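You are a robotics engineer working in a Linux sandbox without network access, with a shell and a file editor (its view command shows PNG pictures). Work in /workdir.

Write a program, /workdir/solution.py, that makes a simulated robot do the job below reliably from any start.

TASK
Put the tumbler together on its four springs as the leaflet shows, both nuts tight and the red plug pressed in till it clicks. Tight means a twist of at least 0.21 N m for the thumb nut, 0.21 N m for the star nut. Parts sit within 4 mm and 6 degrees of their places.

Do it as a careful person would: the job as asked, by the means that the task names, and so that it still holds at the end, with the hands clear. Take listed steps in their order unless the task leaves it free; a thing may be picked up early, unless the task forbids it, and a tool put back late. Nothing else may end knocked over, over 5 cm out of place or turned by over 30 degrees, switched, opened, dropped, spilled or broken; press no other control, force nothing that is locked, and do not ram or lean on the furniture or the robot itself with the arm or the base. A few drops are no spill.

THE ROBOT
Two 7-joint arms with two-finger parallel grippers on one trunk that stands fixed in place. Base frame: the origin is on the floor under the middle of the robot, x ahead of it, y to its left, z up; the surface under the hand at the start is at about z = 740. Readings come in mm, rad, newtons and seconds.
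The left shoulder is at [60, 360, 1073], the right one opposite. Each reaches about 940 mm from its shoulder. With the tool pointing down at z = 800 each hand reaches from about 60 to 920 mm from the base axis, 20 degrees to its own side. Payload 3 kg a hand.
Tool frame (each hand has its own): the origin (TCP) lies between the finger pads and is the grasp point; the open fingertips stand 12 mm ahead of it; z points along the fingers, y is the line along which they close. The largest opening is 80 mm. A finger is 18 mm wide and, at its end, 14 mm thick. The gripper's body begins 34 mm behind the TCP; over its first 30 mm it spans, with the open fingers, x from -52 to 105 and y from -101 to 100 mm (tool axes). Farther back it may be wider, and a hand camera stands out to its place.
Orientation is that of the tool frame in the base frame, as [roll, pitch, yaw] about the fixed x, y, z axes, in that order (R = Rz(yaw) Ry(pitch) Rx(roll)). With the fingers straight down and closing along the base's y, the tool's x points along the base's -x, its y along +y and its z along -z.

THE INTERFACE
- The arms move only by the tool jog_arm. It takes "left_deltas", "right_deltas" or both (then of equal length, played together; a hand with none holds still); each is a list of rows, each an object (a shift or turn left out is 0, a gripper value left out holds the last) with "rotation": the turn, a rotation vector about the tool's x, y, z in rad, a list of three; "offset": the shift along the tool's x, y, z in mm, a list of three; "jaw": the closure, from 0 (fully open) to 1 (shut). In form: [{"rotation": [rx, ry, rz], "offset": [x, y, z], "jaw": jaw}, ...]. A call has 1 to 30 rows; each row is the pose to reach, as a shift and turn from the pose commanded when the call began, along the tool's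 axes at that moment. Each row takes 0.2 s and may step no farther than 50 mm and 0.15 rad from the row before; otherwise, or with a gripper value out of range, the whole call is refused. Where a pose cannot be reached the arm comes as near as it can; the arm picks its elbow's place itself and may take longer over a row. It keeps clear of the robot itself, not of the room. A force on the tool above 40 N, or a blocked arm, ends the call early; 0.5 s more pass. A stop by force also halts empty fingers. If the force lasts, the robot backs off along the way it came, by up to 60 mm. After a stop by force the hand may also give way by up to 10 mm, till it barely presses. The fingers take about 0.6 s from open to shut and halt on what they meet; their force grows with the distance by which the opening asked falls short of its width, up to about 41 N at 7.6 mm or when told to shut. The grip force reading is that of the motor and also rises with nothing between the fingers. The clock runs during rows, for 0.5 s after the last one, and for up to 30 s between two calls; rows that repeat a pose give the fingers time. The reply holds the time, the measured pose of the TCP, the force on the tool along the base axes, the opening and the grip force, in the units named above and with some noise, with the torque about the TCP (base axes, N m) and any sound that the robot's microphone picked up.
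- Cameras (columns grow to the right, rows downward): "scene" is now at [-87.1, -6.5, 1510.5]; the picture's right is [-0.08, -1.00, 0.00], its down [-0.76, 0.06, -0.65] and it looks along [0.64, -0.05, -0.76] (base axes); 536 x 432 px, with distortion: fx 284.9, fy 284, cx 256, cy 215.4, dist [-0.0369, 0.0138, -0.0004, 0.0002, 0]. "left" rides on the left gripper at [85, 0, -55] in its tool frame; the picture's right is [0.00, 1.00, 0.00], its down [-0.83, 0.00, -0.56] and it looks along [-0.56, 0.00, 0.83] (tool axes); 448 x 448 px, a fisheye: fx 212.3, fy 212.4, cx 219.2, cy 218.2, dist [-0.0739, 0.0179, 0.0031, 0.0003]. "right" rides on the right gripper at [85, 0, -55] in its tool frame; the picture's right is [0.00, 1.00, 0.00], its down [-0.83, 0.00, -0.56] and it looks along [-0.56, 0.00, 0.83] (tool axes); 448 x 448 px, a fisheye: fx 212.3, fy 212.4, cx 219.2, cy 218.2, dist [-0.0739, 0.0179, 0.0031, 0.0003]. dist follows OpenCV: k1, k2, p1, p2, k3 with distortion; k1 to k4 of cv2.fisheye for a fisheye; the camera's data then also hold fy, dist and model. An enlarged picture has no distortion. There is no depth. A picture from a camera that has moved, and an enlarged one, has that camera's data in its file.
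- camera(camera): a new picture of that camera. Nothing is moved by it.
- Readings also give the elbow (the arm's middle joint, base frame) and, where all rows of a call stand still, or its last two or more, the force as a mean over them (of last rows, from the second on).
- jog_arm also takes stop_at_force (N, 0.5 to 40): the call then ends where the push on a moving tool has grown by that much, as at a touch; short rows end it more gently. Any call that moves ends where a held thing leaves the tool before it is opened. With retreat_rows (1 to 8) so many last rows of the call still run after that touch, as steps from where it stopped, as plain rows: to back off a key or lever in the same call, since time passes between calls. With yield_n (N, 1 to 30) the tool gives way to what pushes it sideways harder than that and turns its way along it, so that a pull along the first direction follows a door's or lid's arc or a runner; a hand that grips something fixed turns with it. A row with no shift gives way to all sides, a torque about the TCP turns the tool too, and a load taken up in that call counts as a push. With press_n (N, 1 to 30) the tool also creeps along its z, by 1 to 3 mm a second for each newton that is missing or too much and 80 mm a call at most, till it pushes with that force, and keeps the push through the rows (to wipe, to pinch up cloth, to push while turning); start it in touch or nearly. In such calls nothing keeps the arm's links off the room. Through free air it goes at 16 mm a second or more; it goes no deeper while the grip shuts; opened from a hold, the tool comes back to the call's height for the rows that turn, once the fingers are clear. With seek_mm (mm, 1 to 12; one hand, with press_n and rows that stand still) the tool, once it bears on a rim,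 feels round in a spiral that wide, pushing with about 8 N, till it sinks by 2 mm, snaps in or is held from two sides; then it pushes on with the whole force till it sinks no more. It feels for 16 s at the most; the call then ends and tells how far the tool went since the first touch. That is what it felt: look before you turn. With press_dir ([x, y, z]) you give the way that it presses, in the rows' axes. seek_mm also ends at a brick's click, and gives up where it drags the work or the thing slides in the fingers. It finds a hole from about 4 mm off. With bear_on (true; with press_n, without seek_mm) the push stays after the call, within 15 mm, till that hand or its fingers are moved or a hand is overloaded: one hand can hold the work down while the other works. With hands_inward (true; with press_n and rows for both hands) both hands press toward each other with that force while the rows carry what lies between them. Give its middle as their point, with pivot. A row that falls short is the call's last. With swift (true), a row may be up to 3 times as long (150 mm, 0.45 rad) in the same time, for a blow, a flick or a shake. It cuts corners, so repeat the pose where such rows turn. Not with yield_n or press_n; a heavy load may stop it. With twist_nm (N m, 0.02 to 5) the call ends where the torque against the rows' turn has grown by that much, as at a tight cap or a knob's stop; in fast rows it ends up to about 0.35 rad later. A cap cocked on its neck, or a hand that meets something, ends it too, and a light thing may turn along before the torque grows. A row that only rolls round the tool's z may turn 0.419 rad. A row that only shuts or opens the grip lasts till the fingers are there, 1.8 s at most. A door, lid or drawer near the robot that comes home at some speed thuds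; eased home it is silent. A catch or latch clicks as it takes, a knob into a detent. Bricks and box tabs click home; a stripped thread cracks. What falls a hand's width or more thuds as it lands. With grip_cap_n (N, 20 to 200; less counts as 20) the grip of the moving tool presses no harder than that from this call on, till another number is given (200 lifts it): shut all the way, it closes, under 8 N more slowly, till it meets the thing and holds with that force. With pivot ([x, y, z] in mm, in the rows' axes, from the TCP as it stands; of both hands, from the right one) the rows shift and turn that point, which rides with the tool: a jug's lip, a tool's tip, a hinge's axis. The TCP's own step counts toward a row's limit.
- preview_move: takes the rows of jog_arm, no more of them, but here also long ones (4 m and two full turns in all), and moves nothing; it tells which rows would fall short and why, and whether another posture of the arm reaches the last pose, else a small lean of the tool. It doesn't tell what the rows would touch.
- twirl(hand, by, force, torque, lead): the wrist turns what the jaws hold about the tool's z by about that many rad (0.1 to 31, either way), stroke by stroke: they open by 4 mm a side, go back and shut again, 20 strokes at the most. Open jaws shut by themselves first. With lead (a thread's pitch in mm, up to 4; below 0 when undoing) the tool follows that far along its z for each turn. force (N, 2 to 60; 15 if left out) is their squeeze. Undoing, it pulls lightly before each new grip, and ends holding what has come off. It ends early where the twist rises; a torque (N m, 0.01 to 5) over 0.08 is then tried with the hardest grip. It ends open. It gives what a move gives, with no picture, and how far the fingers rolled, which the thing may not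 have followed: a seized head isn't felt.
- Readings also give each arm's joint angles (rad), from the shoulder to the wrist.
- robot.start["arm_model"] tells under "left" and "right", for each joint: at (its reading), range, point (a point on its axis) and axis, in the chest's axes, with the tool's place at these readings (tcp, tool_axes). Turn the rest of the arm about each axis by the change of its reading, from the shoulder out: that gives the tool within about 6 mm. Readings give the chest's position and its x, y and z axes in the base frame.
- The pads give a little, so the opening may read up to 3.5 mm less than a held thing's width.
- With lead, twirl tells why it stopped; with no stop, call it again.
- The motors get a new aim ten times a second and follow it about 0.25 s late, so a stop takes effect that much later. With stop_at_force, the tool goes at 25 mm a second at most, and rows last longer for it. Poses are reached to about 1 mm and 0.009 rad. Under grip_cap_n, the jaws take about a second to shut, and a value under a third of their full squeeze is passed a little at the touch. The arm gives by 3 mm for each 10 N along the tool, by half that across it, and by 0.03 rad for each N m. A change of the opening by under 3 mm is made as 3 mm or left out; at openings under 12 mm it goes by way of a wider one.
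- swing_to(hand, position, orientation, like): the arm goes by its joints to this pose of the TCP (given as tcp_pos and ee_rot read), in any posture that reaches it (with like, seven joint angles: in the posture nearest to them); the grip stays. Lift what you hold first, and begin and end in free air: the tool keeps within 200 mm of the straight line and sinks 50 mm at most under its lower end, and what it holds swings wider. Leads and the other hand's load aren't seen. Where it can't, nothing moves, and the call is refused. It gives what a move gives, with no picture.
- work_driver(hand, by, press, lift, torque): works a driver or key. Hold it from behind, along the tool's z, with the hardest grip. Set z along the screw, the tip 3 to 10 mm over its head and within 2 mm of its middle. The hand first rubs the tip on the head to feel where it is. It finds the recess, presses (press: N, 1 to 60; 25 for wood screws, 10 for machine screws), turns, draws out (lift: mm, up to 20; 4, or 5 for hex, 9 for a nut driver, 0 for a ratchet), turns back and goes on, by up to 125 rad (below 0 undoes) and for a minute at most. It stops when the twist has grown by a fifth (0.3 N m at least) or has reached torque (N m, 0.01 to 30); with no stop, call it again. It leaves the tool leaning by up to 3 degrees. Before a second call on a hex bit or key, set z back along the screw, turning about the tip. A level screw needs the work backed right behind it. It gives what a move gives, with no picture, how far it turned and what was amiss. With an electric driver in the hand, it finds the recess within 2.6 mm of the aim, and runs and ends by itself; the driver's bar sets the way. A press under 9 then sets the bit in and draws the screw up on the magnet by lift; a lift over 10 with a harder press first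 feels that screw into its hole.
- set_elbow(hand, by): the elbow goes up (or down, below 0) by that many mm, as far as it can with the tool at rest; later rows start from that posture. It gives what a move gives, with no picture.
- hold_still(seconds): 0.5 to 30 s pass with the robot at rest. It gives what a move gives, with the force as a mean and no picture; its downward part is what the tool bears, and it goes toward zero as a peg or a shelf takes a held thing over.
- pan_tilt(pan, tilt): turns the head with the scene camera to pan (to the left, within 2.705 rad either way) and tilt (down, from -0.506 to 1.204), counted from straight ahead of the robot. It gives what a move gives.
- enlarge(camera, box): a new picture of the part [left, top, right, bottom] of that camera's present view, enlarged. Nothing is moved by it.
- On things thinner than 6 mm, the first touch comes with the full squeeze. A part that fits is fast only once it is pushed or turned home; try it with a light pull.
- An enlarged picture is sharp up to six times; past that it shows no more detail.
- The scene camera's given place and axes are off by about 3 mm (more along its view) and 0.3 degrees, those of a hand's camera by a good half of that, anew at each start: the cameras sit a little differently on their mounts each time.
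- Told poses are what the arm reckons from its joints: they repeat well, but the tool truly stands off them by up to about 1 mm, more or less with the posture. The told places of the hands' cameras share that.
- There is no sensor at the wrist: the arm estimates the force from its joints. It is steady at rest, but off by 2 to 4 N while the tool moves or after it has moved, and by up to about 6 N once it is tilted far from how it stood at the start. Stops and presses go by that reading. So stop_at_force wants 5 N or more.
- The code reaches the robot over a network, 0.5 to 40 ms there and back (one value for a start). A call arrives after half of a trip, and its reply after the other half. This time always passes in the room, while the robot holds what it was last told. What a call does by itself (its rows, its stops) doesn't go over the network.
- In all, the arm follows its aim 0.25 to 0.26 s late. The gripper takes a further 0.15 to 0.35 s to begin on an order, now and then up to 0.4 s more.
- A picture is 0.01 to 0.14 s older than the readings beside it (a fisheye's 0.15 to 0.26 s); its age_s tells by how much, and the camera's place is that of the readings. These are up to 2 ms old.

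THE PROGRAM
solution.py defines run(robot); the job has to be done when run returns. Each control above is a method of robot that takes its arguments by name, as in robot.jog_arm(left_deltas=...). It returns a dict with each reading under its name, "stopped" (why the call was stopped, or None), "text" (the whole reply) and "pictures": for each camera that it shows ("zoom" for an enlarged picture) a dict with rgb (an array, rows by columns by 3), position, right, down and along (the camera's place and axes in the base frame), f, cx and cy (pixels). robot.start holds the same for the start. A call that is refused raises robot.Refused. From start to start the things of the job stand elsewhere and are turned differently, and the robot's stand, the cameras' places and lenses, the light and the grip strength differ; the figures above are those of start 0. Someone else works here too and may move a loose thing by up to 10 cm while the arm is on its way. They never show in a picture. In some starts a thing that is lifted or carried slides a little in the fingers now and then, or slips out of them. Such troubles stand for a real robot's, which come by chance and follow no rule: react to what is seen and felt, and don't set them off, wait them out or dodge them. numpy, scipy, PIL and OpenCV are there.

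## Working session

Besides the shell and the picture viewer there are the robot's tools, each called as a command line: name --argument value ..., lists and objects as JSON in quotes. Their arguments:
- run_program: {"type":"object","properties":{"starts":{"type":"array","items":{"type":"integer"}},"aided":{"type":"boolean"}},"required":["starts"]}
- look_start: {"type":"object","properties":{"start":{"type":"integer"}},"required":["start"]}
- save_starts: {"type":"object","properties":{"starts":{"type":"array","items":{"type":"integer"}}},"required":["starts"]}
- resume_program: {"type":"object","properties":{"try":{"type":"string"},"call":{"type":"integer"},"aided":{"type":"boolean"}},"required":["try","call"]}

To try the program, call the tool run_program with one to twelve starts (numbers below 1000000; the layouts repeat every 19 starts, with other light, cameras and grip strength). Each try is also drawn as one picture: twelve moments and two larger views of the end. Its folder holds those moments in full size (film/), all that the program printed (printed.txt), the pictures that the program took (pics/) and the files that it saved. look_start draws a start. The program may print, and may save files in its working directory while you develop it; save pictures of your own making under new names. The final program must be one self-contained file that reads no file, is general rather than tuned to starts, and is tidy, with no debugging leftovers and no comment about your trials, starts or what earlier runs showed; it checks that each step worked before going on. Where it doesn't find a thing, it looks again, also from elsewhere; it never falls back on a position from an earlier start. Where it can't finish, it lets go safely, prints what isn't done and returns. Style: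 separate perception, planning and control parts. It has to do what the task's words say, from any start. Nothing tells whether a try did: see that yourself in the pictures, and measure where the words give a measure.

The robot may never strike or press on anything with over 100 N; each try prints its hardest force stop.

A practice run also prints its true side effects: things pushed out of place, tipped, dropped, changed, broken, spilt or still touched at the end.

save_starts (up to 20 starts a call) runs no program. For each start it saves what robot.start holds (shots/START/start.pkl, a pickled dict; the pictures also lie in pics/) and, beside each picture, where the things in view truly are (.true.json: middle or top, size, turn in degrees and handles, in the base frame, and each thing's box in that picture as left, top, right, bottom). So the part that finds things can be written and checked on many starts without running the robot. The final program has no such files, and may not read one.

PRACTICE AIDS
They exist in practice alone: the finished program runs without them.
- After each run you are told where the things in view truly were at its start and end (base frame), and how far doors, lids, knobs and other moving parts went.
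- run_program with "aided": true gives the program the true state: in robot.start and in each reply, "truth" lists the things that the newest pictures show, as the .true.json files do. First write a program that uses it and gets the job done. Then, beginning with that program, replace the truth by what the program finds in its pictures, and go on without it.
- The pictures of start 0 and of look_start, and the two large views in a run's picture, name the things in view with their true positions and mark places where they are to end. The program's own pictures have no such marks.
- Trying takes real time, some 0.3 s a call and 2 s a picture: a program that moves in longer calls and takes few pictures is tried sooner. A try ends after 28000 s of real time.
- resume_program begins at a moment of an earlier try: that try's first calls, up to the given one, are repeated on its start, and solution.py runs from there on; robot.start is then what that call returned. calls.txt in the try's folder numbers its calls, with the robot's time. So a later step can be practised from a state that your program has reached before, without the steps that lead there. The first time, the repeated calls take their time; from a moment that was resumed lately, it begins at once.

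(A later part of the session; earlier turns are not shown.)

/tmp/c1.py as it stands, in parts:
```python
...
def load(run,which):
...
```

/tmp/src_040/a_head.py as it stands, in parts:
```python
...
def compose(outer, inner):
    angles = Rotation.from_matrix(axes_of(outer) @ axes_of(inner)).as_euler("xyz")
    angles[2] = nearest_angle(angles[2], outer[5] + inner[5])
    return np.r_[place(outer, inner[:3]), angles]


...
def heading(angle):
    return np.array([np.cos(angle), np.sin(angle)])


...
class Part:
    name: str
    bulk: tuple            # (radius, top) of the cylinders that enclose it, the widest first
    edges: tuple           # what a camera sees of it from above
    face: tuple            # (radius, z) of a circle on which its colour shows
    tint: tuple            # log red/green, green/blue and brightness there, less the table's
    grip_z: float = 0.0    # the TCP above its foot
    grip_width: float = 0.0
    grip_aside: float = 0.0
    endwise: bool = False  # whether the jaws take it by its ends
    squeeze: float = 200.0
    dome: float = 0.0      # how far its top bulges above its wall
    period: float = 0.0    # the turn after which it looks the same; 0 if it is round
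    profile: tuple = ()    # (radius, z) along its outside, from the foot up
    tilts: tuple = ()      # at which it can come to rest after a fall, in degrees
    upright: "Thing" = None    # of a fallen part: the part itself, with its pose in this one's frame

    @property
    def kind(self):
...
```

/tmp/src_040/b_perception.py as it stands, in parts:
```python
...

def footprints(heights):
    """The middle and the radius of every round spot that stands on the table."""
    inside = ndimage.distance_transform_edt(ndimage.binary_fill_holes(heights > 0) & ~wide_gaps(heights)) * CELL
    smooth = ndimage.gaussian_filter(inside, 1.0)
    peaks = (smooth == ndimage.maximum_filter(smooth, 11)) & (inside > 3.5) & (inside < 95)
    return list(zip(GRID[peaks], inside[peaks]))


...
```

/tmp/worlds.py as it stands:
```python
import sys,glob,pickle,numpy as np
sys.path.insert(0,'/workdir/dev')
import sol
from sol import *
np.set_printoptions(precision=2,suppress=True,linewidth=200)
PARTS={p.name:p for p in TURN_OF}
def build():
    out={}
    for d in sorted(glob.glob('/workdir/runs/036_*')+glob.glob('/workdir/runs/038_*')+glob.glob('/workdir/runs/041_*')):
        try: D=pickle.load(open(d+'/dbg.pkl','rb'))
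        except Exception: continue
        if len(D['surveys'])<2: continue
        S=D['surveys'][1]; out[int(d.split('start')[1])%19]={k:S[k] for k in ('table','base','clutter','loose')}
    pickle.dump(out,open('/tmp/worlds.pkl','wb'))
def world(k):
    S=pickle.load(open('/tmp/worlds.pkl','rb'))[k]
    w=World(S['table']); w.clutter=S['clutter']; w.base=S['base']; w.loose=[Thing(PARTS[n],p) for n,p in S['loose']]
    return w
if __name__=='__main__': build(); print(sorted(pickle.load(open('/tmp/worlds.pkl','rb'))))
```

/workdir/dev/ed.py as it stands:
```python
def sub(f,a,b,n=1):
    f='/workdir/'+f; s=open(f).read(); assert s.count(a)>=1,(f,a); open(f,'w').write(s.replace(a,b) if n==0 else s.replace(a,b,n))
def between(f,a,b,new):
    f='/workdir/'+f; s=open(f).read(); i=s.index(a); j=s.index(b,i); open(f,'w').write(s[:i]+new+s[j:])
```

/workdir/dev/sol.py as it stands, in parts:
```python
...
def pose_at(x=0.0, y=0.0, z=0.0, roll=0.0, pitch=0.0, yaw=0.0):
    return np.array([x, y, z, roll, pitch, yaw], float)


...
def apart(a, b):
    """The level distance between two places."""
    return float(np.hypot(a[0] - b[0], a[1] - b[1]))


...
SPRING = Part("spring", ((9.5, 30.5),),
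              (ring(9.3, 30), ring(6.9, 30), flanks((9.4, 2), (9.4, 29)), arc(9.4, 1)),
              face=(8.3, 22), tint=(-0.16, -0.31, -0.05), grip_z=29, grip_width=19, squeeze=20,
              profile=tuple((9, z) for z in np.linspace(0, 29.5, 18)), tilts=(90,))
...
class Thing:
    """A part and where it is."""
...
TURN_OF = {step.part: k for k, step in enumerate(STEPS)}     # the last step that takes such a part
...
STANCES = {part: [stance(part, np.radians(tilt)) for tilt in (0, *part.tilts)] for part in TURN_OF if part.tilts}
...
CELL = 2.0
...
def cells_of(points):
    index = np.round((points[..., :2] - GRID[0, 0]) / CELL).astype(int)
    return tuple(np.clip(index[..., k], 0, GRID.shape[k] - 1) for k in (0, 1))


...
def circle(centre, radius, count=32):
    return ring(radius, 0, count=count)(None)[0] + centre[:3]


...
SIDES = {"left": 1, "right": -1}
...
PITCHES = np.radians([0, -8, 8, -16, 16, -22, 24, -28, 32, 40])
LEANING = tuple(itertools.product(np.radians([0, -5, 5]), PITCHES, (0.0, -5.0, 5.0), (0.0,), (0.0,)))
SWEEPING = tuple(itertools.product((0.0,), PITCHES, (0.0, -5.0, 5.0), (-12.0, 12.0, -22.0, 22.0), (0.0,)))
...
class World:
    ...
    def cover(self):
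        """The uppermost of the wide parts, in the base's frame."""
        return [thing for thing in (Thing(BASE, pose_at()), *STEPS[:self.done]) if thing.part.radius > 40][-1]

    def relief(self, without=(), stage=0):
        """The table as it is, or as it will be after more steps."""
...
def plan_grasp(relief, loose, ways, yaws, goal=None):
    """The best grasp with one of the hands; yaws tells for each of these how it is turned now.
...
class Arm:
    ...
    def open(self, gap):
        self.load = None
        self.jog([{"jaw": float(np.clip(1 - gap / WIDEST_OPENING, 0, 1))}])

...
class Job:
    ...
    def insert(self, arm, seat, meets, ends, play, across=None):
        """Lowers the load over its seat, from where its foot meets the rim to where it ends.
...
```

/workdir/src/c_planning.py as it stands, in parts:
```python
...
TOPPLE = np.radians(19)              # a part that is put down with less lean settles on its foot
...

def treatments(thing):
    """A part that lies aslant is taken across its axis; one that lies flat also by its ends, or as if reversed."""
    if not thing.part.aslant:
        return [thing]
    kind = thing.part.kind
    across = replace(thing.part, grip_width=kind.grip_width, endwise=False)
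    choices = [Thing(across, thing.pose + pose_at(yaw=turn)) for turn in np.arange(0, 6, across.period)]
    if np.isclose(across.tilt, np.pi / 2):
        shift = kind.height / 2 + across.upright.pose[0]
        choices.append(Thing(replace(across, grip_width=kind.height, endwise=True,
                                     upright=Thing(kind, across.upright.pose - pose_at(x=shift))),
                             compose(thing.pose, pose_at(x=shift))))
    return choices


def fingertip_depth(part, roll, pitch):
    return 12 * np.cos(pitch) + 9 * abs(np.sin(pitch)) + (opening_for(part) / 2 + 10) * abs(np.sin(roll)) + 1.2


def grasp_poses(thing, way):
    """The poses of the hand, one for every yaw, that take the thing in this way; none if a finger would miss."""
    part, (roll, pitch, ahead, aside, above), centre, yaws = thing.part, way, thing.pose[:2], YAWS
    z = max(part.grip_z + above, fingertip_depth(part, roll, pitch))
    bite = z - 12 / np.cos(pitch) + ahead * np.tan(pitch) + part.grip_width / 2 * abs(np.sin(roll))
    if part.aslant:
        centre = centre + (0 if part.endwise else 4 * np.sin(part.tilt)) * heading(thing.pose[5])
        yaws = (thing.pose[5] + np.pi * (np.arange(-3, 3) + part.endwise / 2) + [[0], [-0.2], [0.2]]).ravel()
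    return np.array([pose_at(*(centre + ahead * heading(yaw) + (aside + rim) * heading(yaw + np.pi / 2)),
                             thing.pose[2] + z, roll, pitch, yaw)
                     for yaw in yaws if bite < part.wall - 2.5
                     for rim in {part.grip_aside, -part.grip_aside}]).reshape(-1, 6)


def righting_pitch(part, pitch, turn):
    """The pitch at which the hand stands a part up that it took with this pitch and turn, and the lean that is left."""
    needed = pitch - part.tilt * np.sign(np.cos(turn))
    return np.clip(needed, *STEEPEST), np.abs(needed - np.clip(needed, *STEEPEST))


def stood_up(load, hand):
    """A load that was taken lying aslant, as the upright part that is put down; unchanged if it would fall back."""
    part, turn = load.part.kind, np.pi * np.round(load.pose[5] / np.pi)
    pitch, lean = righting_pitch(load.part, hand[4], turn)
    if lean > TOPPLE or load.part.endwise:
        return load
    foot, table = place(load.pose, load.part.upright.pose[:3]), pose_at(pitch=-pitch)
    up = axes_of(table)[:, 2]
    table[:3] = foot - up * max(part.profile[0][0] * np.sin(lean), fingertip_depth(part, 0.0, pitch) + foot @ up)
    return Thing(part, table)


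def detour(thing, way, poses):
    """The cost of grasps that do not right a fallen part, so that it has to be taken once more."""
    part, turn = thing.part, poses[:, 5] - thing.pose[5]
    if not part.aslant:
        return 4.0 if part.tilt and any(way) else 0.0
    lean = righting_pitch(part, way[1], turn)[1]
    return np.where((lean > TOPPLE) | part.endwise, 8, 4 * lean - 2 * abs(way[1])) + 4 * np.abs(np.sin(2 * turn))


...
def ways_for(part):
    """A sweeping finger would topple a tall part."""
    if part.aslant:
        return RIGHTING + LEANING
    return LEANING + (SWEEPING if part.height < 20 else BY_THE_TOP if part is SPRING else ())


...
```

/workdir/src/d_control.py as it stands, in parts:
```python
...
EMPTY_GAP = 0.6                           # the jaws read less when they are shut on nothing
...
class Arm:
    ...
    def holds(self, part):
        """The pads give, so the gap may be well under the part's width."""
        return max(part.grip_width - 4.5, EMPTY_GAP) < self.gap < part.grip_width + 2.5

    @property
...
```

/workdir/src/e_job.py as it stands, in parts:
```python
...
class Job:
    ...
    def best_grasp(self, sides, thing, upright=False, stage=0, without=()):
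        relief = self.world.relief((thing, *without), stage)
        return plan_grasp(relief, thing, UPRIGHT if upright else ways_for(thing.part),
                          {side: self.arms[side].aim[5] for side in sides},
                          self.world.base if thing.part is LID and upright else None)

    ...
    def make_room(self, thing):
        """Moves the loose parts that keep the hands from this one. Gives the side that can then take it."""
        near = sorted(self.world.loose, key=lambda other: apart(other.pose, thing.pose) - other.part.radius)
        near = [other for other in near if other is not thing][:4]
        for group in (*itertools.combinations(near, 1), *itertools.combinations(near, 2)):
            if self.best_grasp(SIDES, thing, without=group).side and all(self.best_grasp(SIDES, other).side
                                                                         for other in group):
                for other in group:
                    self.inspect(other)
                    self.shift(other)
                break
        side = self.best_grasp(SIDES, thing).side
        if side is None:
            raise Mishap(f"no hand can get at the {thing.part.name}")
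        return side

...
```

```bash
cd /workdir; cat > /tmp/plotc.py <<'EOF'
import sys; sys.path.insert(0,'/tmp')
from worlds import *
res=pickle.load(open(sys.argv[1] if len(sys.argv)>1 else '/tmp/cover.pkl','rb'))
tiles=[]
for k in range(19):
    w=world(k); w.done=0; R=w.relief()
    h=np.clip((R.tops-w.table)*(R.tops>0),0,270); im=cv2.applyColorMap((h/270*255).astype(np.uint8),cv2.COLORMAP_VIRIDIS); im[h==0]=255
    im=np.ascontiguousarray(im[::-1,::-1])
    for kk,n,tilt,pose,cost,f in res:
        if kk!=k or not np.isinf(cost): continue
        i,j=cells_of(pose); p=(int(659-j),int(419-i))
        cv2.circle(im,p,6,(0,0,255),2); cv2.putText(im,f'{n[:2]}{tilt}',(p[0]+7,p[1]+14),0,.5,(0,0,200),1)
        print(k,n,tilt,pose[[0,1,5]],'free',round(f),'base',round(apart(pose,w.base)))
    cv2.putText(im,str(k),(5,410),0,1,(0,0,0),2); tiles.append(cv2.resize(im,None,fx=.72,fy=.72,interpolation=cv2.INTER_AREA))
tiles.append(tiles[0]*0)
cv2.imwrite('/tmp/cov.png',np.vstack([np.hstack(tiles[i:i+4]) for i in range(0,20,4)]))
EOF
python /tmp/plotc.py
```

```text
0 thumb nut 180 [613.87 -60.65  -0.82] free 16 base 87
1 clamp washer 180 [ 621.77 -102.39    2.62] free 18 base 88
1 rubber washer 90 [ 904.84 -248.68   -1.88] free 12 base 362
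1 rubber washer 0 [ 951.23 -358.77   -0.88] free 42 base 472
1 rubber washer 90 [ 902.54 -343.52    2.96] free 65 base 428
1 rubber washer 0 [ 920.64 -319.93   -0.36] free 74 base 422
1 rubber washer 90 [ 915.3  -270.24   -1.23] free 32 base 384
2 spring 90 [820.4   19.39  -1.35] free 27 base 98
2 spring 90 [885.41  33.62  -0.27] free 11 base 155
2 spring 90 [855.08  52.37  -0.72] free 40 base 122
2 thumb nut 180 [817.53  -7.64  -2.18] free 40 base 110
2 thumb nut 90 [820.07 -31.36   0.95] free 58 base 129
2 thumb nut 0 [876.13  15.68   0.11] free 20 base 151
2 thumb nut 90 [850.91 -20.26   1.49] free 46 base 144
3 spring 90 [616.68  77.94  -3.13] free 21 base 91
3 spring 0 [876.97  32.72   1.4 ] free 22 base 187
3 clamp washer 0 [801.6  -19.64  -0.03] free 50 base 120
3 thumb nut 0 [790.27  12.64  -0.99] free 30 base 101
3 thumb nut 180 [867.45  29.84   0.75] free 30 base 178
3 thumb nut 0 [780.9   48.07   1.3 ] free 22 base 94
3 thumb nut 180 [863.06  11.42   1.04] free 34 base 174
3 thumb nut 0 [846.83  75.96   2.71] free 52 base 165
3 thumb nut 90 [826.9    1.39  -1.01] free 67 base 139
4 star nut 0 [ 941.26 -264.93    2.92] free 26 base 465
4 star nut 48 [ 831.95 -268.88    2.45] free 34 base 381
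5 spring 90 [754.11  40.88  -2.68] free 12 base 82
5 spring 0 [872.87   6.89  -2.26] free 30 base 205
5 clamp washer 180 [601.23  32.26  -3.1 ] free 17 base 88
5 star nut 90 [ 877.97 -283.48   -1.57] free 26 base 409
5 plug 90 [868.24 -24.82   2.22] free 34 base 213
5 plug 49 [779.47  70.28   1.63] free 30 base 100
8 rubber washer 90 [543.17  94.27   1.84] free 11 base 84
8 star nut 48 [784.11  59.32   0.05] free 20 base 197
9 rubber washer 90 [ 575.34 -159.97    2.55] free 15 base 86
9 plug 49 [ 799.43 -428.07    1.1 ] free 30 base 411
10 spring 90 [628.5  -58.98   2.04] free 8 base 77
10 thumb nut 90 [796.45 -91.43  -0.69] free 26 base 97
10 thumb nut 0 [824.54 -27.84  -0.16] free 24 base 123
10 thumb nut 180 [794.67   4.75  -1.98] free 38 base 110
10 thumb nut 0 [801.74 -85.48  -3.01] free 30 base 100
10 star nut 0 [818.5  -69.62  -0.84] free 31 base 114
10 star nut 0 [822.52 -39.56   2.54] free 26 base 119
10 star nut 48 [ 779.91 -134.61   -2.16] free 34 base 106
11 spring 90 [851.51  -1.19  -1.78] free 46 base 171
11 star nut 0 [857.64 -10.44   0.35] free 40 base 179
11 star nut 180 [789.53 -14.69   2.98] free 45 base 117
12 rubber washer 90 [651.94  29.19   0.41] free 18 base 89
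12 rubber washer 90 [618.48  43.54  -0.99] free 20 base 91
12 rubber washer 90 [609.19  35.27   1.2 ] free 12 base 82
13 spring 90 [580.73 130.08   2.8 ] free 34 base 105
13 spring 90 [574.88 141.    -0.25] free 47 base 117
13 star nut 48 [693.69  47.7    1.49] free 35 base 106
13 star nut 180 [666.98 -19.94   0.24] free 17 base 90
13 plug 180 [509.14 -22.49  -1.76] free 22 base 94
13 plug 49 [496.1   49.18  -1.76] free 25 base 97
15 spring 90 [788.48 -48.27   2.07] free 10 base 224
15 clamp washer 180 [ 878.89 -367.82    1.08] free 14 base 382
16 rubber washer 0 [ 778.88 -163.6     0.08] free 20 base 195
16 rubber washer 90 [750.46 -60.16   1.85] free 50 base 162
16 plug 90 [503.42 -97.37  -0.46] free 18 base 91
17 spring 90 [790.26 -28.27   1.01] free 12 base 193
```

View /tmp/cov.png

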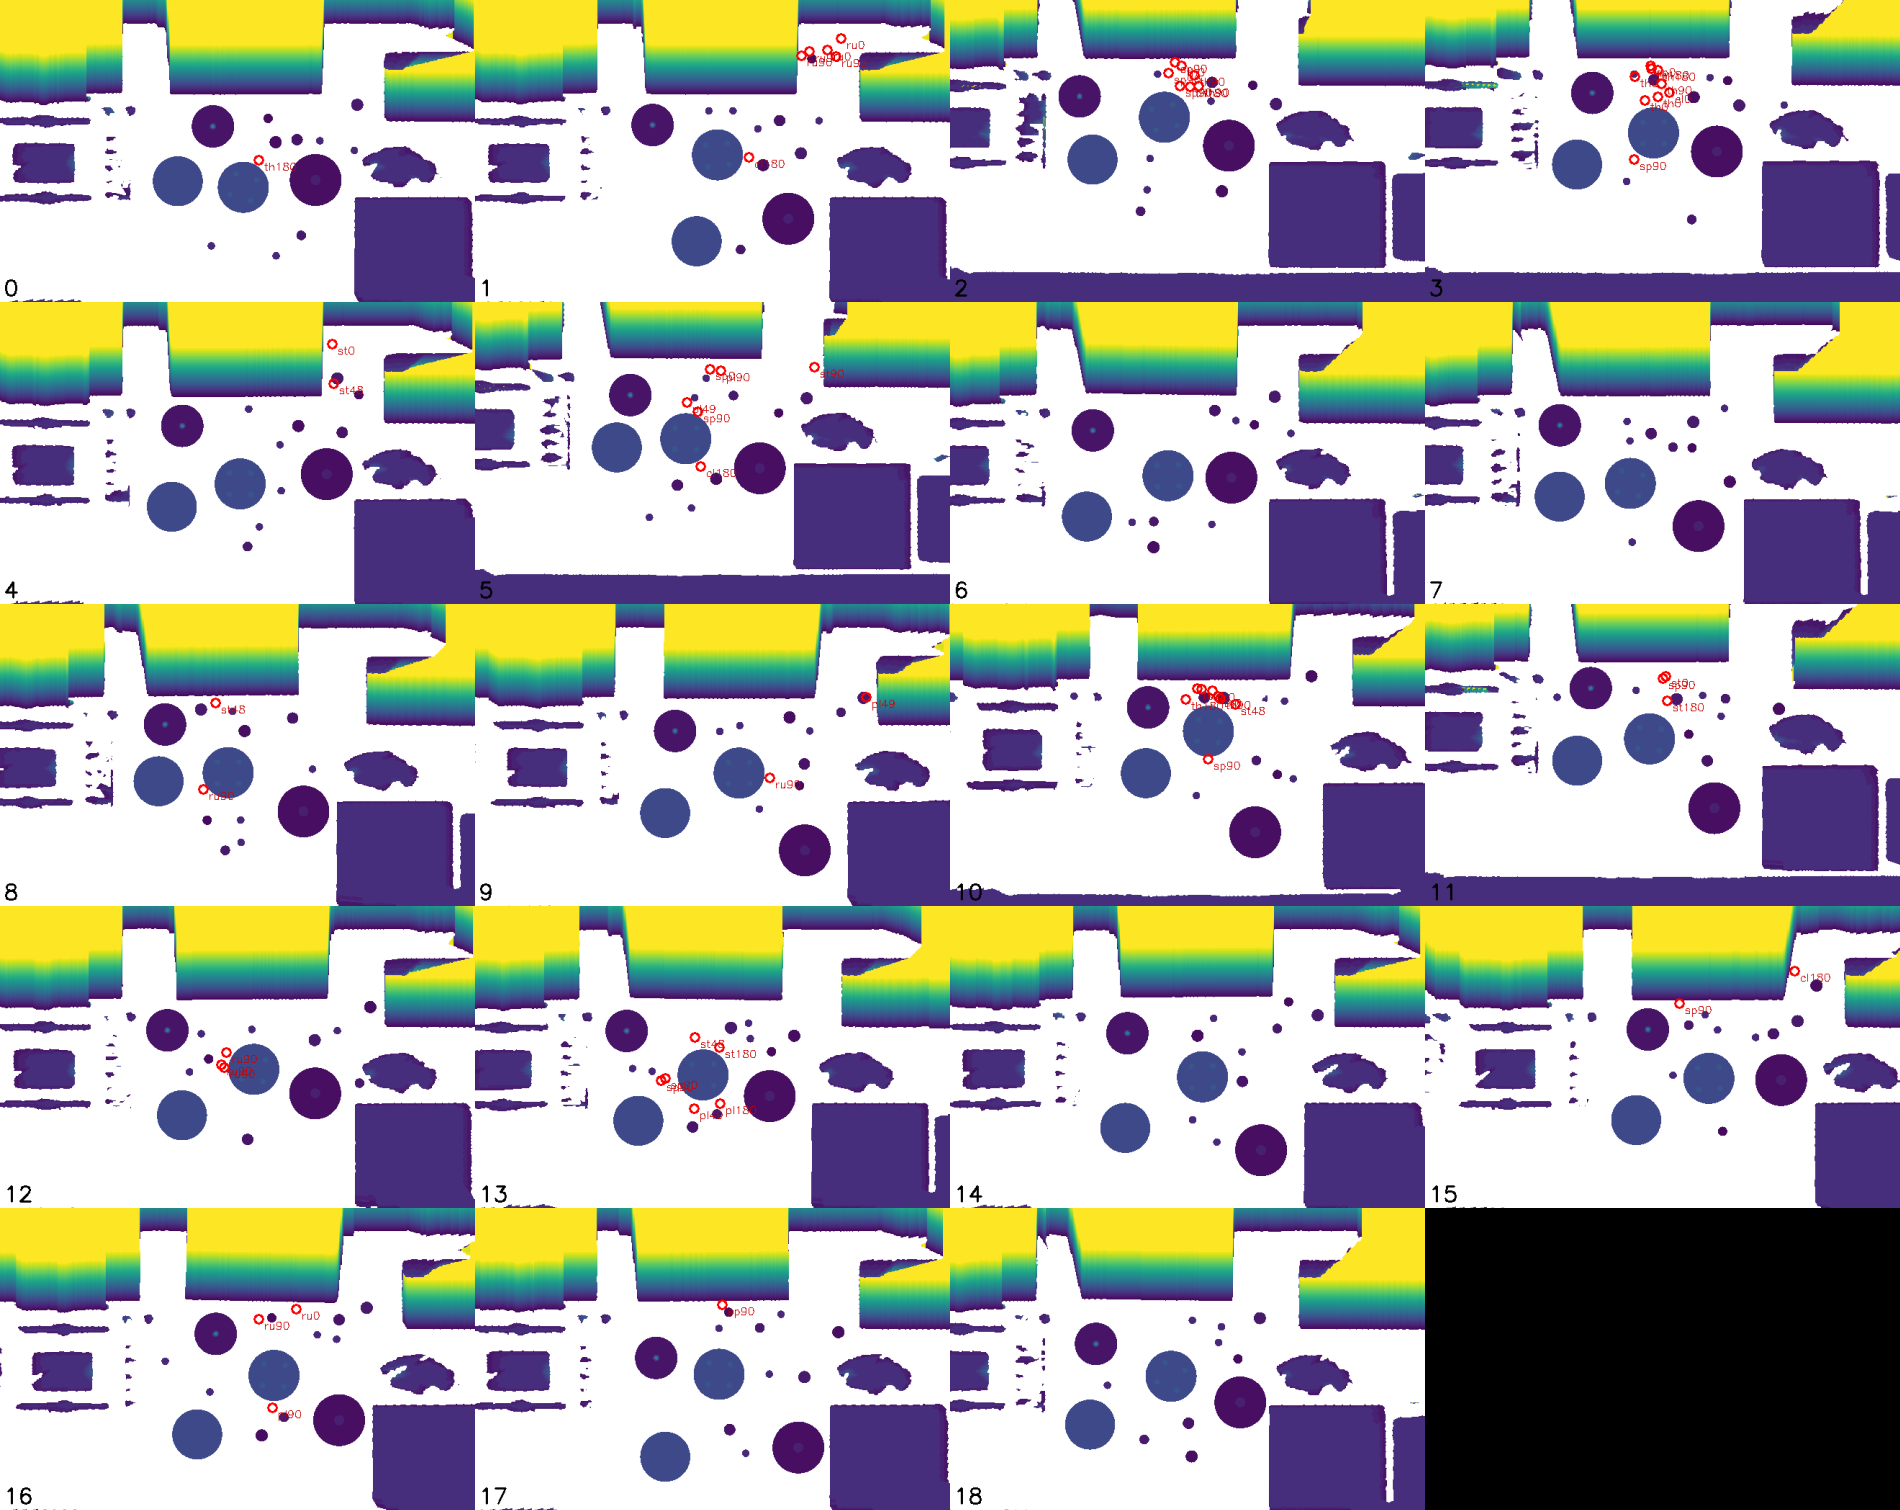

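```bash
cd /workdir; cat > /tmp/rescue.py <<'EOF'
import sys,time; sys.path.insert(0,'/tmp')
from worlds import *
from multiprocessing import Pool
res=[r for r in pickle.load(open('/tmp/cover.pkl','rb')) if np.isinf(r[4])]
res.append((18,'star nut',48,pose_at(812,-302,740.5,yaw=1.57),np.inf,0)); res.append((15,'clamp washer',0,pose_at(875,-374,740.5),np.inf,0))
R_=np.radians
SETS={'lump':None,
 'steep':tuple(itertools.product((0.0,),R_([48,56,64,-36,-44]),(0.0,-5.0,5.0),(0.0,-12.0,12.0),(0.0,))),
 'roll':tuple(itertools.product(R_([-10,10,-18,18]),PITCHES,(0.0,),(0.0,),(0.0,))),
 'ahead':tuple(itertools.product((0.0,),PITCHES,(-8.0,8.0),(0.0,),(0.0,)))}
def one(r):
    k,n,tilt,pose,cost,f=r; w=world(k); part=PARTS[n]
    w.done=TURN_OF[part] if part is not SPRING else 3
    R=w.relief(without=[x for x in w.loose if x.part.radius<40])
    m=part if tilt==0 else next(s for s in STANCES[part] if round(np.degrees(s.tilt))==tilt)
    if m.aslant: m=replace(m,upright=None,grip_width=2*m.radius)
    th=Thing(m,pose); out={}
    for name,ways in SETS.items():
        out[name]=plan_grasp(R,th,ways or LEANING+SWEEPING,{'left':0,'right':0}).cost
    return out
if __name__=='__main__':
    with Pool(2) as p: o=p.map(one,res)
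    for r,x in zip(res,o): print(r[0],r[1],r[2],r[3][:2].round(),{k:round(v,1) for k,v in x.items() if v<99})
    for name in SETS: print(name,sum(x[name]<99 for x in o),len(o))
    print('any',sum(min(x.values())<99 for x in o))
EOF
OMP_NUM_THREADS=1 OPENBLAS_NUM_THREADS=1 timeout 570 python /tmp/rescue.py
```

```text
0 thumb nut 180 [614. -61.] {}
1 clamp washer 180 [ 622. -102.] {}
1 rubber washer 90 [ 905. -249.] {}
1 rubber washer 0 [ 951. -359.] {}
1 rubber washer 90 [ 903. -344.] {'lump': np.float64(11.3)}
1 rubber washer 0 [ 921. -320.] {}
1 rubber washer 90 [ 915. -270.] {}
2 spring 90 [820.  19.] {}
2 spring 90 [885.  34.] {}
2 spring 90 [855.  52.] {}
2 thumb nut 180 [818.  -8.] {}
2 thumb nut 90 [820. -31.] {'lump': np.float64(7.9), 'roll': np.float64(7.8), 'ahead': np.float64(10.9)}
2 thumb nut 0 [876.  16.] {}
2 thumb nut 90 [851. -20.] {}
3 spring 90 [617.  78.] {'lump': np.float64(5.9), 'ahead': np.float64(6.9)}
3 spring 0 [877.  33.] {'steep': np.float64(10.5)}
3 clamp washer 0 [802. -20.] {}
3 thumb nut 0 [790.  13.] {}
3 thumb nut 180 [867.  30.] {}
3 thumb nut 0 [781.  48.] {}
3 thumb nut 180 [863.  11.] {}
3 thumb nut 0 [847.  76.] {}
3 thumb nut 90 [827.   1.] {}
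4 star nut 0 [ 941. -265.] {}
4 star nut 48 [ 832. -269.] {'lump': np.float64(6.0), 'roll': np.float64(7.0), 'ahead': np.float64(6.5)}
5 spring 90 [754.  41.] {}
5 spring 0 [873.   7.] {}
5 clamp washer 180 [601.  32.] {}
5 star nut 90 [ 878. -283.] {'steep': np.float64(21.9), 'ahead': np.float64(22.1)}
5 plug 90 [868. -25.] {'lump': np.float64(10.7)}
5 plug 49 [779.  70.] {}
8 rubber washer 90 [543.  94.] {}
8 star nut 48 [784.  59.] {}
9 rubber washer 90 [ 575. -160.] {}
9 plug 49 [ 799. -428.] {'lump': np.float64(7.3), 'steep': np.float64(10.1), 'roll': np.float64(10.4), 'ahead': np.float64(6.5)}
10 spring 90 [628. -59.] {'lump': np.float64(7.9), 'steep': np.float64(14.4), 'ahead': np.float64(8.9)}
10 thumb nut 90 [796. -91.] {}
10 thumb nut 0 [825. -28.] {}
10 thumb nut 180 [795.   5.] {}
10 thumb nut 0 [802. -85.] {}
10 star nut 0 [818. -70.] {}
10 star nut 0 [823. -40.] {}
10 star nut 48 [ 780. -135.] {'lump': np.float64(20.3), 'roll': np.float64(20.3)}
11 spring 90 [852.  -1.] {'lump': np.float64(9.3)}
11 star nut 0 [858. -10.] {}
11 star nut 180 [790. -15.] {}
12 rubber washer 90 [652.  29.] {'lump': np.float64(21.5)}
12 rubber washer 90 [618.  44.] {'lump': np.float64(11.2), 'ahead': np.float64(19.5)}
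12 rubber washer 90 [609.  35.] {}
13 spring 90 [581. 130.] {'lump': np.float64(6.3), 'ahead': np.float64(6.9)}
13 spring 90 [575. 141.] {'lump': np.float64(6.9), 'ahead': np.float64(8.6)}
13 star nut 48 [694.  48.] {'lump': np.float64(7.1), 'roll': np.float64(8.4), 'ahead': np.float64(6.7)}
13 star nut 180 [667. -20.] {}
13 plug 180 [509. -22.] {}
13 plug 49 [496.  49.] {'lump': np.float64(7.7), 'steep': np.float64(10.9), 'ahead': np.float64(7.2)}
15 spring 90 [788. -48.] {'lump': np.float64(10.0), 'ahead': np.float64(9.4)}
15 clamp washer 180 [ 879. -368.] {}
16 rubber washer 0 [ 779. -164.] {}
16 rubber washer 90 [750. -60.] {'lump': np.float64(4.7), 'roll': np.float64(6.7), 'ahead': np.float64(5.9)}
16 plug 90 [503. -97.] {'lump': np.float64(14.0), 'ahead': np.float64(19.7)}
17 spring 90 [790. -28.] {}
18 star nut 48 [ 812. -302.] {}
15 clamp washer 0 [ 875. -374.] {}
lump 18 63
steep 5 63
roll 6 63
ahead 14 63
any 20
```

```bash
cd /workdir; cat runs/040_start113/printed.txt; ls runs/040_start113 runs/040_start113/pics | head -30; ls runs/040_start113/pics | tail -12; cat > /tmp/m18.py <<'EOF'
import sys; sys.path.insert(0,'/tmp')
from worlds import *
ims=[]
for k,xy in ((18,(812,-302)),(15,(875,-374))):
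    w=world(k); w.done=10; R=w.relief()
    h=np.clip((R.tops-w.table)*(R.tops>0),0,270); im=cv2.applyColorMap((h/270*255).astype(np.uint8),cv2.COLORMAP_VIRIDIS); im[h==0]=255
    im=np.ascontiguousarray(im[::-1,::-1]); i,j=cells_of(np.array(xy,float)); cv2.circle(im,(int(659-j),int(419-i)),8,(0,0,255),1); ims.append(im); print(w.base, CELL*ndimage.distance_transform_edt(R.tops==0)[i,j])
cv2.imwrite('/tmp/m18.png',np.hstack(ims))
EOF
python /tmp/m18.py
```

```text
While trying to fit the star nut: the star nut slipped out of the fingers.
While trying to fit the star nut: no hand can get at the star nut.
While trying to fit the star nut: no hand can get at the star nut.
While trying to fit the star nut: no hand can get at the star nut.
While trying to fit the star nut: no hand can get at the star nut.
While trying to fit the star nut: no hand can get at the star nut.
While trying to fit the star nut: no hand can get at the star nut.
While trying to fit the star nut: no hand can get at the star nut.
Stopped: could not fit the star nut. Not fitted: star nut, plug.
runs/040_start113:
calls.txt
film
film.png
pics
printed.txt
solution.py

runs/040_start113/pics:
000_left.json
000_left.png
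000_right.json
000_right.png
000_scene.json
000_scene.png
011_left.json
011_left.png
016_left.json
016_left.png
024_right.json
024_right.png
029_right.json
029_right.png
037_zoom.json
037_zoom.png
053_zoom.json
053_zoom.png
057_zoom.json
057_zoom.png
060_zoom.json
887_right.json
887_right.png
891_right.json
891_right.png
897_zoom.json
897_zoom.png
901_zoom.json
901_zoom.png
906_zoom.json
906_zoom.png
911_zoom.json
911_zoom.png
[591.55  44.93 740.4    0.     0.    -0.39] 8.0
[ 580.29 -129.59  740.1     0.      0.      0.05] 20.396078054371138
```

View /tmp/m18.png

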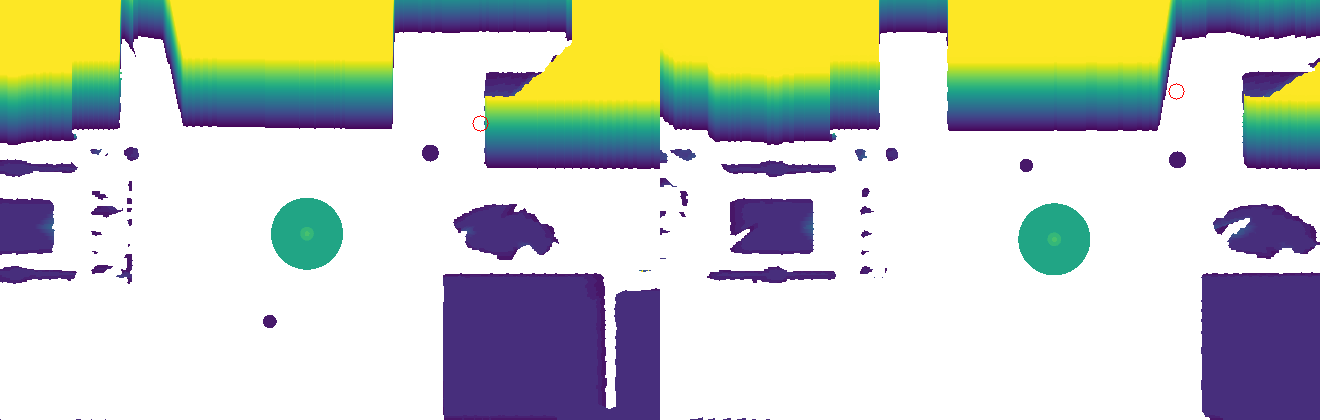

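```bash
cd /workdir; cp -r src /tmp/src_046a; grep -n "endwise" src/*.py; python - <<'EOF'
import sys; sys.path.insert(0,'dev')
from ed import *
sub('src/a_head.py','''    endwise: bool = False  # whether the jaws take it by its ends
''','''    grip: str = "across"   # its axis, or "endwise" or "anyhow"
''')
between('src/c_planning.py','def treatments(thing):','def fingertip_depth','''def treatments(thing):
    """A part that lies aslant is taken across its axis or anyhow; one that lies flat also endwise or as if reversed."""
    if not thing.part.aslant:
        return [thing]
    kind = thing.part.kind
    across = replace(thing.part, grip_width=kind.grip_width, grip="across")
    choices = [Thing(across, thing.pose + pose_at(yaw=turn)) for turn in np.arange(0, 6, across.period)]
    if np.isclose(across.tilt, np.pi / 2):
        shift = kind.height / 2 + across.upright.pose[0]
        choices.append(Thing(replace(across, grip_width=kind.height, grip="endwise",
                                     upright=Thing(kind, across.upright.pose - pose_at(x=shift))),
                             compose(thing.pose, pose_at(x=shift))))
    return choices + [Thing(replace(across, grip_width=2 * across.radius, grip="anyhow"), thing.pose)]


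''')
sub('src/c_planning.py','''    if part.aslant:
        centre = centre + (0 if part.endwise else 4 * np.sin(part.tilt)) * heading(thing.pose[5])
        yaws = (thing.pose[5] + np.pi * (np.arange(-3, 3) + part.endwise / 2) + [[0], [-0.2], [0.2]]).ravel()
''','''    if part.aslant and part.grip != "anyhow":
        endwise = part.grip == "endwise"
        centre = centre + (0 if endwise else 4 * np.sin(part.tilt)) * heading(thing.pose[5])
        yaws = (thing.pose[5] + np.pi * (np.arange(-3, 3) + endwise / 2) + [[0], [-0.2], [0.2]]).ravel()
''')
sub('src/c_planning.py','if lean > TOPPLE or load.part.endwise:','if lean > TOPPLE or load.part.grip != "across":')
sub('src/c_planning.py','''    lean = righting_pitch(part, way[1], turn)[1]
    return np.where((lean > TOPPLE) | part.endwise, 8, 4 * lean - 2 * abs(way[1])) + 4 * np.abs(np.sin(2 * turn))
''','''    if part.grip == "anyhow":
        return 16.0
    lean = righting_pitch(part, way[1], turn)[1]
    rights = (lean <= TOPPLE) & (part.grip == "across")
    return np.where(rights, 4 * lean - 2 * abs(way[1]), 8) + 4 * np.abs(np.sin(2 * turn))
''')
sub('src/d_control.py','''        return max(part.grip_width - 4.5, EMPTY_GAP) < self.gap < part.grip_width + 2.5
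''','''        least = EMPTY_GAP if part.grip == "anyhow" else max(part.grip_width - 4.5, EMPTY_GAP)
        return least < self.gap < part.grip_width + 2.5
''')
sub('src/b_perception.py','''def footprints(heights):''','''def shaved(heights, by):
    """The heights with the sides of the wide things cut back: those sides are partly shadow or overhang."""
    size = int(2 * by / CELL) + 1
    wide = ndimage.maximum_filter(ndimage.minimum_filter(heights, 3 * size), 4 * size) > 0
    return np.where(wide, ndimage.minimum_filter(heights, size), heights)


def footprints(heights):''')
EOF
python dev/build.py
cat > /tmp/rescue.py <<'EOF'
import sys,time; sys.path.insert(0,'/tmp')
from worlds import *
from multiprocessing import Pool
res=[r for r in pickle.load(open('/tmp/cover.pkl','rb')) if np.isinf(r[4])]
res+=[(18,'star nut',48,pose_at(812,-302,740.5,yaw=y),np.inf,0) for y in (0,0.8,1.57,2.4)]; res.append((15,'clamp washer',0,pose_at(875,-374,740.5),np.inf,0))
def one(r):
    k,n,tilt,pose,cost,f=r; w=world(k); part=PARTS[n]; c=w.clutter
    w.done=TURN_OF[part] if part is not SPRING else 3
    m=part if tilt==0 else next(s for s in STANCES[part] if round(np.degrees(s.tilt))==tilt)
    th=Thing(m,pose); out={}
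    for by in (0,6,12):
        w.clutter=shaved(c,by) if by else c
        R=w.relief(without=[x for x in w.loose if x.part.radius<40]); t0=time.time()
        g=plan_grasp(R,th,ways_for(m),{'left':0,'right':0})
        if g.side: return by,g.thing.part.grip,round(g.cost,1),g.pose[3:],round(time.time()-t0,1)
if __name__=='__main__':
    with Pool(2) as p: o=p.map(one,res)
    for r,x in zip(res,o): print(r[0],r[1],r[2],r[3][:2].round(),x or '')
    print(sum(x is not None for x in o),len(o))
EOF
OMP_NUM_THREADS=1 OPENBLAS_NUM_THREADS=1 timeout 570 python /tmp/rescue.py
```

```text
src/a_head.py:147:    endwise: bool = False  # whether the jaws take it by its ends
src/c_planning.py:258:    across = replace(thing.part, grip_width=kind.grip_width, endwise=False)
src/c_planning.py:262:        choices.append(Thing(replace(across, grip_width=kind.height, endwise=True,
src/c_planning.py:278:        centre = centre + (0 if part.endwise else 4 * np.sin(part.tilt)) * heading(thing.pose[5])
src/c_planning.py:279:        yaws = (thing.pose[5] + np.pi * (np.arange(-3, 3) + part.endwise / 2) + [[0], [-0.2], [0.2]]).ravel()
src/c_planning.py:296:    if lean > TOPPLE or load.part.endwise:
src/c_planning.py:310:    return np.where((lean > TOPPLE) | part.endwise, 8, 4 * lean - 2 * abs(way[1])) + 4 * np.abs(np.sin(2 * turn))
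0 thumb nut 180 [614. -61.] 
1 clamp washer 180 [ 622. -102.] 
1 rubber washer 90 [ 905. -249.] 
1 rubber washer 0 [ 951. -359.] 
1 rubber washer 90 [ 903. -344.] (0, 'anyhow', np.float64(27.3), array([-0.09, -0.28,  0.35]), 0.8)
1 rubber washer 0 [ 921. -320.] (6, 'across', np.float64(10.7), array([ 0.  , -0.49,  0.35]), 0.6)
1 rubber washer 90 [ 915. -270.] 
2 spring 90 [820.  19.] 
2 spring 90 [885.  34.] 
2 spring 90 [855.  52.] 
2 thumb nut 180 [818.  -8.] 
2 thumb nut 90 [820. -31.] (0, 'anyhow', np.float64(24.9), array([-0.09, -0.49,  1.4 ]), 0.7)
2 thumb nut 0 [876.  16.] 
2 thumb nut 90 [851. -20.] 
3 spring 90 [617.  78.] (0, 'anyhow', np.float64(21.4), array([ 0.  , -0.35, -0.79]), 1.4)
3 spring 0 [877.  33.] 
3 clamp washer 0 [802. -20.] 
3 thumb nut 0 [790.  13.] 
3 thumb nut 180 [867.  30.] 
3 thumb nut 0 [781.  48.] 
3 thumb nut 180 [863.  11.] 
3 thumb nut 0 [847.  76.] 
3 thumb nut 90 [827.   1.] 
4 star nut 0 [ 941. -265.] 
4 star nut 48 [ 832. -269.] (0, 'anyhow', np.float64(22.0), array([ 0.  , -0.49,  1.13]), 0.7)
5 spring 90 [754.  41.] 
5 spring 0 [873.   7.] 
5 clamp washer 180 [601.  32.] 
5 star nut 90 [ 878. -283.] (6, 'anyhow', np.float64(24.9), array([ 0.  , -0.49, -0.96]), 0.7)
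5 plug 90 [868. -25.] 
5 plug 49 [779.  70.] 
8 rubber washer 90 [543.  94.] 
8 star nut 48 [784.  59.] (6, 'across', np.float64(19.8), array([-0.09,  0.  , -0.15]), 0.6)
9 rubber washer 90 [ 575. -160.] 
9 plug 49 [ 799. -428.] (0, 'anyhow', np.float64(23.3), array([ 0.  , -0.49, -1.4 ]), 0.8)
10 spring 90 [628. -59.] (0, 'anyhow', np.float64(24.5), array([ 0.  , -0.38,  0.  ]), 1.5)
10 thumb nut 90 [796. -91.] 
10 thumb nut 0 [825. -28.] 
10 thumb nut 180 [795.   5.] 
10 thumb nut 0 [802. -85.] 
10 star nut 0 [818. -70.] 
10 star nut 0 [823. -40.] 
10 star nut 48 [ 780. -135.] (6, 'anyhow', np.float64(35.7), array([-0.09, -0.38,  2.27]), 0.8)
11 spring 90 [852.  -1.] (0, 'anyhow', np.float64(37.5), array([ 0.  , -0.49,  0.52]), 0.5)
11 star nut 0 [858. -10.] 
11 star nut 180 [790. -15.] 
12 rubber washer 90 [652.  29.] 
12 rubber washer 90 [618.  44.] 
12 rubber washer 90 [609.  35.] 
13 spring 90 [581. 130.] (0, 'anyhow', np.float64(22.3), array([ 0.  , -0.28, -1.31]), 1.5)
13 spring 90 [575. 141.] (0, 'anyhow', np.float64(23.1), array([-0.09, -0.14, -1.22]), 1.5)
13 star nut 48 [694.  48.] (0, 'anyhow', np.float64(23.2), array([-0.09, -0.49, -2.27]), 1.2)
13 star nut 180 [667. -20.] 
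13 plug 180 [509. -22.] 
13 plug 49 [496.  49.] (0, 'anyhow', np.float64(23.7), array([-0.09, -0.49, -0.26]), 1.4)
15 spring 90 [788. -48.] (0, 'anyhow', np.float64(34.6), array([ 0.  , -0.14,  0.  ]), 1.0)
15 clamp washer 180 [ 879. -368.] (6, 'across', np.float64(26.1), array([ 0.  , -0.49,  1.31]), 0.5)
16 rubber washer 0 [ 779. -164.] (6, 'across', np.float64(9.3), array([0.09, 0.  , 0.09]), 1.1)
16 rubber washer 90 [750. -60.] (0, 'anyhow', np.float64(20.1), array([ 0.  ,  0.07, -0.35]), 1.1)
16 plug 90 [503. -97.] 
17 spring 90 [790. -28.] (6, 'anyhow', np.float64(33.7), array([ 0.  , -0.21,  0.09]), 0.8)
18 star nut 48 [ 812. -302.] 
18 star nut 48 [ 812. -302.] 
18 star nut 48 [ 812. -302.] 
18 star nut 48 [ 812. -302.] 
15 clamp washer 0 [ 875. -374.] (6, 'across', np.float64(7.6), array([ 0.  , -0.49,  1.05]), 0.5)
21 66
```

```bash
cd /workdir; python - <<'EOF'
import sys; sys.path.insert(0,'dev')
from ed import *
sub('src/e_job.py','''                break
        side = self.best_grasp(SIDES, thing).side
''','''                break
        else:
            self.world.clutter = shaved(self.world.clutter, 8)
        side = self.best_grasp(SIDES, thing).side
''')
sub('src/e_job.py','''        """Moves the loose parts that keep the hands from this one. Gives the side that can then take it."""''','''        """Moves the loose parts that keep the hands from this one, or else allows them nearer to the fixtures.

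        Gives the side that can then take it.
        """''')
EOF
python dev/build.py; ls -t dev/*.py | head -20; cat dev/probe.py
```

```text
dev/sol.py
dev/swingprobe.py
dev/elbowprobe.py
dev/debug.py
dev/dropin.py
dev/p5.py
dev/p4.py
dev/p3.py
dev/moved.py
dev/p2.py
dev/ed.py
dev/slides.py
dev/p1.py
dev/sh.py
dev/sv.py
dev/offline.py
dev/old.py
dev/build.py
dev/t5.py
dev/t4.pycat: dev/probe.py: No such file or directory
```

```bash
cd /workdir; for f in p5 p4 p3; do echo "== $f"; cat dev/$f.py; done
```

```text
== p5
def state(robot, tag, pic=False):
    r = robot.enlarge(camera='scene', box=[170, 130, 320, 280]) if pic else robot.camera(camera='scene')
    T = {}
    for t in r['truth']:
        n = NAMES.get(t['name'], t['name'])
        if n in ('spring', 'plate', 'lid', 'star nut', 'thumb nut', 'base') and abs(t['centre'][0] - 590) < 70 and abs(t['centre'][1] - 25) < 70: T.setdefault(n, []).append(f"{t['centre'][2]}/{t['yaw']:.0f}/{t['tilt']}")
    print(tag, ' '.join(f"{n[:4]}:{','.join(v)}" for n, v in T.items() if n != 'base').replace('.0', '').replace(', ', ' '))
def run(robot):
    Dbg.log = open('log.txt', 'w'); Dbg.t0 = time.time()
    robot.start['pictures'] = robot.camera(camera='left')['pictures']
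    robot = Proxy(robot); arm = Arm(robot, 'left')
    z0 = arm.pose[2]
    arm.follow([raised(arm.aim, -2.5)] * 3); print(z0, arm.pose[2], arm.read('force'))
    def nudge():
        arm.follow([arm.aim - pose_at(yaw=0.02)] * 2)
        return arm.read("torque")[2], arm.read("force")[2], arm.gap, arm.pose[2] - z0
    for k in range(12):
        f = np.mean([nudge() for _ in range(4)], 0)
        state(robot, f'{k} {f}')
        if f[3] > 2.5: break
    arm.follow([arm.aim + pose_at(yaw=0.04)] * 2); arm.open(45); state(robot, 'open')
== p4
COUNT = 3
def run(robot):
    Dbg.log = open('log.txt', 'w'); Dbg.t0 = time.time()
    rng = np.random.default_rng(int(robot.start['left_tcp_pos'][0] * 10))
    robot = Proxy(robot); job = Job(robot)
    try:
        job.retry("find the base", job.measure_base, look_first=True)
        w = job.world; kinds = list(STANCES); kinds = [kinds[k] for k in rng.permutation(6)][:COUNT]
        if SPRING not in kinds: kinds[-1] = SPRING
        for part in kinds:
            state = {}
            def drop():
                thing = min([t for t in w.loose if t.part is part], key=lambda t: job.best_grasp(SIDES, t).cost)
                arm = job.arms[job.best_grasp(SIDES, thing).side]; job.pick(arm, thing); load = arm.load
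                goal = plan_parking(w, arm.side, arm.aim, load, job.fitters()); job.send(arm, raised(goal, rng.uniform(90, 160)))
                p = arm.aim.copy(); p[4] = rng.uniform(0.9, 1.4); arm.move(p)
                state['at'] = place(arm.pose, load.pose[:3]); arm.open(arm.gap + 20); robot.hold_still(seconds=3.0)
                arm.go(pose_at(*arm.aim[:2], max(arm.aim[2], 1020), yaw=arm.aim[5])); arm.look_round()
                state['known'] = [t.pose for t in w.loose if t.part is part]
                T = [t for t in Dbg.truth if t['name'] == part.name and all(apart(t['centre'], k) > 8 for k in state['known'])]
                state['t'] = min(T, key=lambda t: apart(t['centre'], state['at'])) if T else None
            job.retry('drop', drop); t = state['t']
            if t is None: print(part.name, 'gone'); continue
            if t['tilt'] < 10: print(part.name, 'upright'); w.loose.append(Thing(part, pose_at(*t['centre'][:2], w.table))); continue
            w.hints.upset.add(part); n0 = Dbg.n; seq = []
            def right():
                T = [x for x in w.loose if x.part.kind is part and all(apart(x.pose, k) > 8 for k in state['known'])]
                if not T: raise Mishap('not seen', part)
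                thing = T[0]
                for _ in range(4):
                    job.inspect(thing); seq.append(round(np.degrees(thing.part.tilt)))
                    if thing.part is part: return
                    thing = job.shift(thing)
                raise Mishap('stays fallen')
            try: job.retry('right', right, look_first=True)
            finally: print(part.name, t['tilt'], t['centre'], seq, 'now', [x['tilt'] for x in Dbg.truth if x['name'] == part.name], 'calls', Dbg.n - n0)
    except Exception: print(traceback.format_exc()[-500:]); L(traceback.format_exc())
    print(f'calls {Dbg.n} real {time.time() - Dbg.t0:.0f}')
    dump()
== p3
def run(robot):
    Dbg.log = open('log.txt', 'w'); Dbg.t0 = time.time()
    rng = np.random.default_rng(int(robot.start['left_tcp_pos'][0] * 10)); pitched = rng.random() < 0.6
    robot = Proxy(robot); job = Job(robot); shots = []; out = []; drops = []
    try:
        job.retry("find the base", job.measure_base, look_first=True)
        w = job.world
        order = [t for t in w.loose if t.part is SPRING][:2] + [t for t in w.loose if t.part.radius < 40 and t.part is not SPRING] + [t for t in w.loose if t.part in (LID, BOWL, PLATE)][::-1]
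        for thing in order:
            part = thing.part
            try:
                side = job.best_grasp(SIDES, thing, ways_for(part)).side
                if side is None: continue
                arm = job.arms[side]; job.pick(arm, thing, ways_for(part))
                h = rng.uniform(90, 200); load = arm.load
                if pitched:
                    goal = plan_parking(w, side, arm.aim, load, job.fitters()); job.send(arm, raised(goal, h))
                    if part.radius < 40:
                        p = arm.aim.copy(); p[4] = rng.uniform(0.7, 1.5); arm.move(p)
                    at = place(arm.pose, load.pose[:3]); arm.open(arm.gap + 20)
                else:
                    at = place(arm.pose, load.pose[:3]); arm.go(raised(arm.aim, h - 90)); arm.load = None
                    ax = axes_of(arm.aim) @ TOOL_AXES
                    arm.jog([dict(offset=(np.array([0, 0, z]) @ ax).tolist(), jaw=float(np.clip(1 - (arm.gap + 20) / 80, 0, 1))) for z in (15, 40, 70, 100, 125, 140)]); arm.aim = raised(arm.aim, 140)
                arm.robot.hold_still(seconds=3.0)
                arm.go(pose_at(*arm.aim[:2], max(arm.aim[2], 1020), yaw=arm.aim[5])); arm.open(80); arm.look_round()
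                known = [t.pose for t in w.loose if t.part is part]
                T = [t for t in Dbg.truth if t['name'] == part.name and all(apart(t['centre'], k) > 8 for k in known + [d[1] for d in drops if d[0] == part.name])]
                if not T: out.append(f'{part.name[:5]} gone'); continue
                t = min(T, key=lambda t: apart(t['centre'], at)); c = np.array(t['centre']); drops.append((part.name, c))
                out.append(f"{part.name[:5]} {t['tilt']}/{apart(c, at):.0f}")
                w.clutter[distances_from(c) < part.radius + 12] = max(20, 2 * (c[2] - 740))
                if t['tilt'] > 10 and 330 < c[0] < 850:
                    a = job.nearest_arm(c); r = part.radius + 22
                    v = [job.look_down_on(a, pose_at(*c), r)]
                    for turn in (0, 1.3 if wrist_allows(a.side, a.aim + pose_at(yaw=1.3)) else -1.3):
                        job.send(a, pose_at(*c[:2], c[2] + (100 if part.radius < 40 else 150), yaw=a.aim[5] + turn)); v.append(a.look_at(pose_at(*c), r))
                    shots.append(dict(truth=t, views=[(x.picture, x.hand, x.mount.origin, x.mount.axes) for x in v], tint=a.table_tint, table=w.table))
            except (Mishap, Failure) as m:
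                out.append(f'{part.name[:5]}: {m}')
                for a in job.arms.values(): a.load = None
        job.survey()
    except Exception: print(traceback.format_exc()[-500:])
    print('pitched' if pitched else 'plain', '; '.join(out))
    pickle.dump(dict(recs=[], surveys=Dbg.surveys, shots=shots, drops=drops, mounts={s: (a.mount.origin, a.mount.axes) for s, a in job.arms.items()}, base=job.world.base, table=job.world.table), open('dbg.pkl', 'wb'))
```

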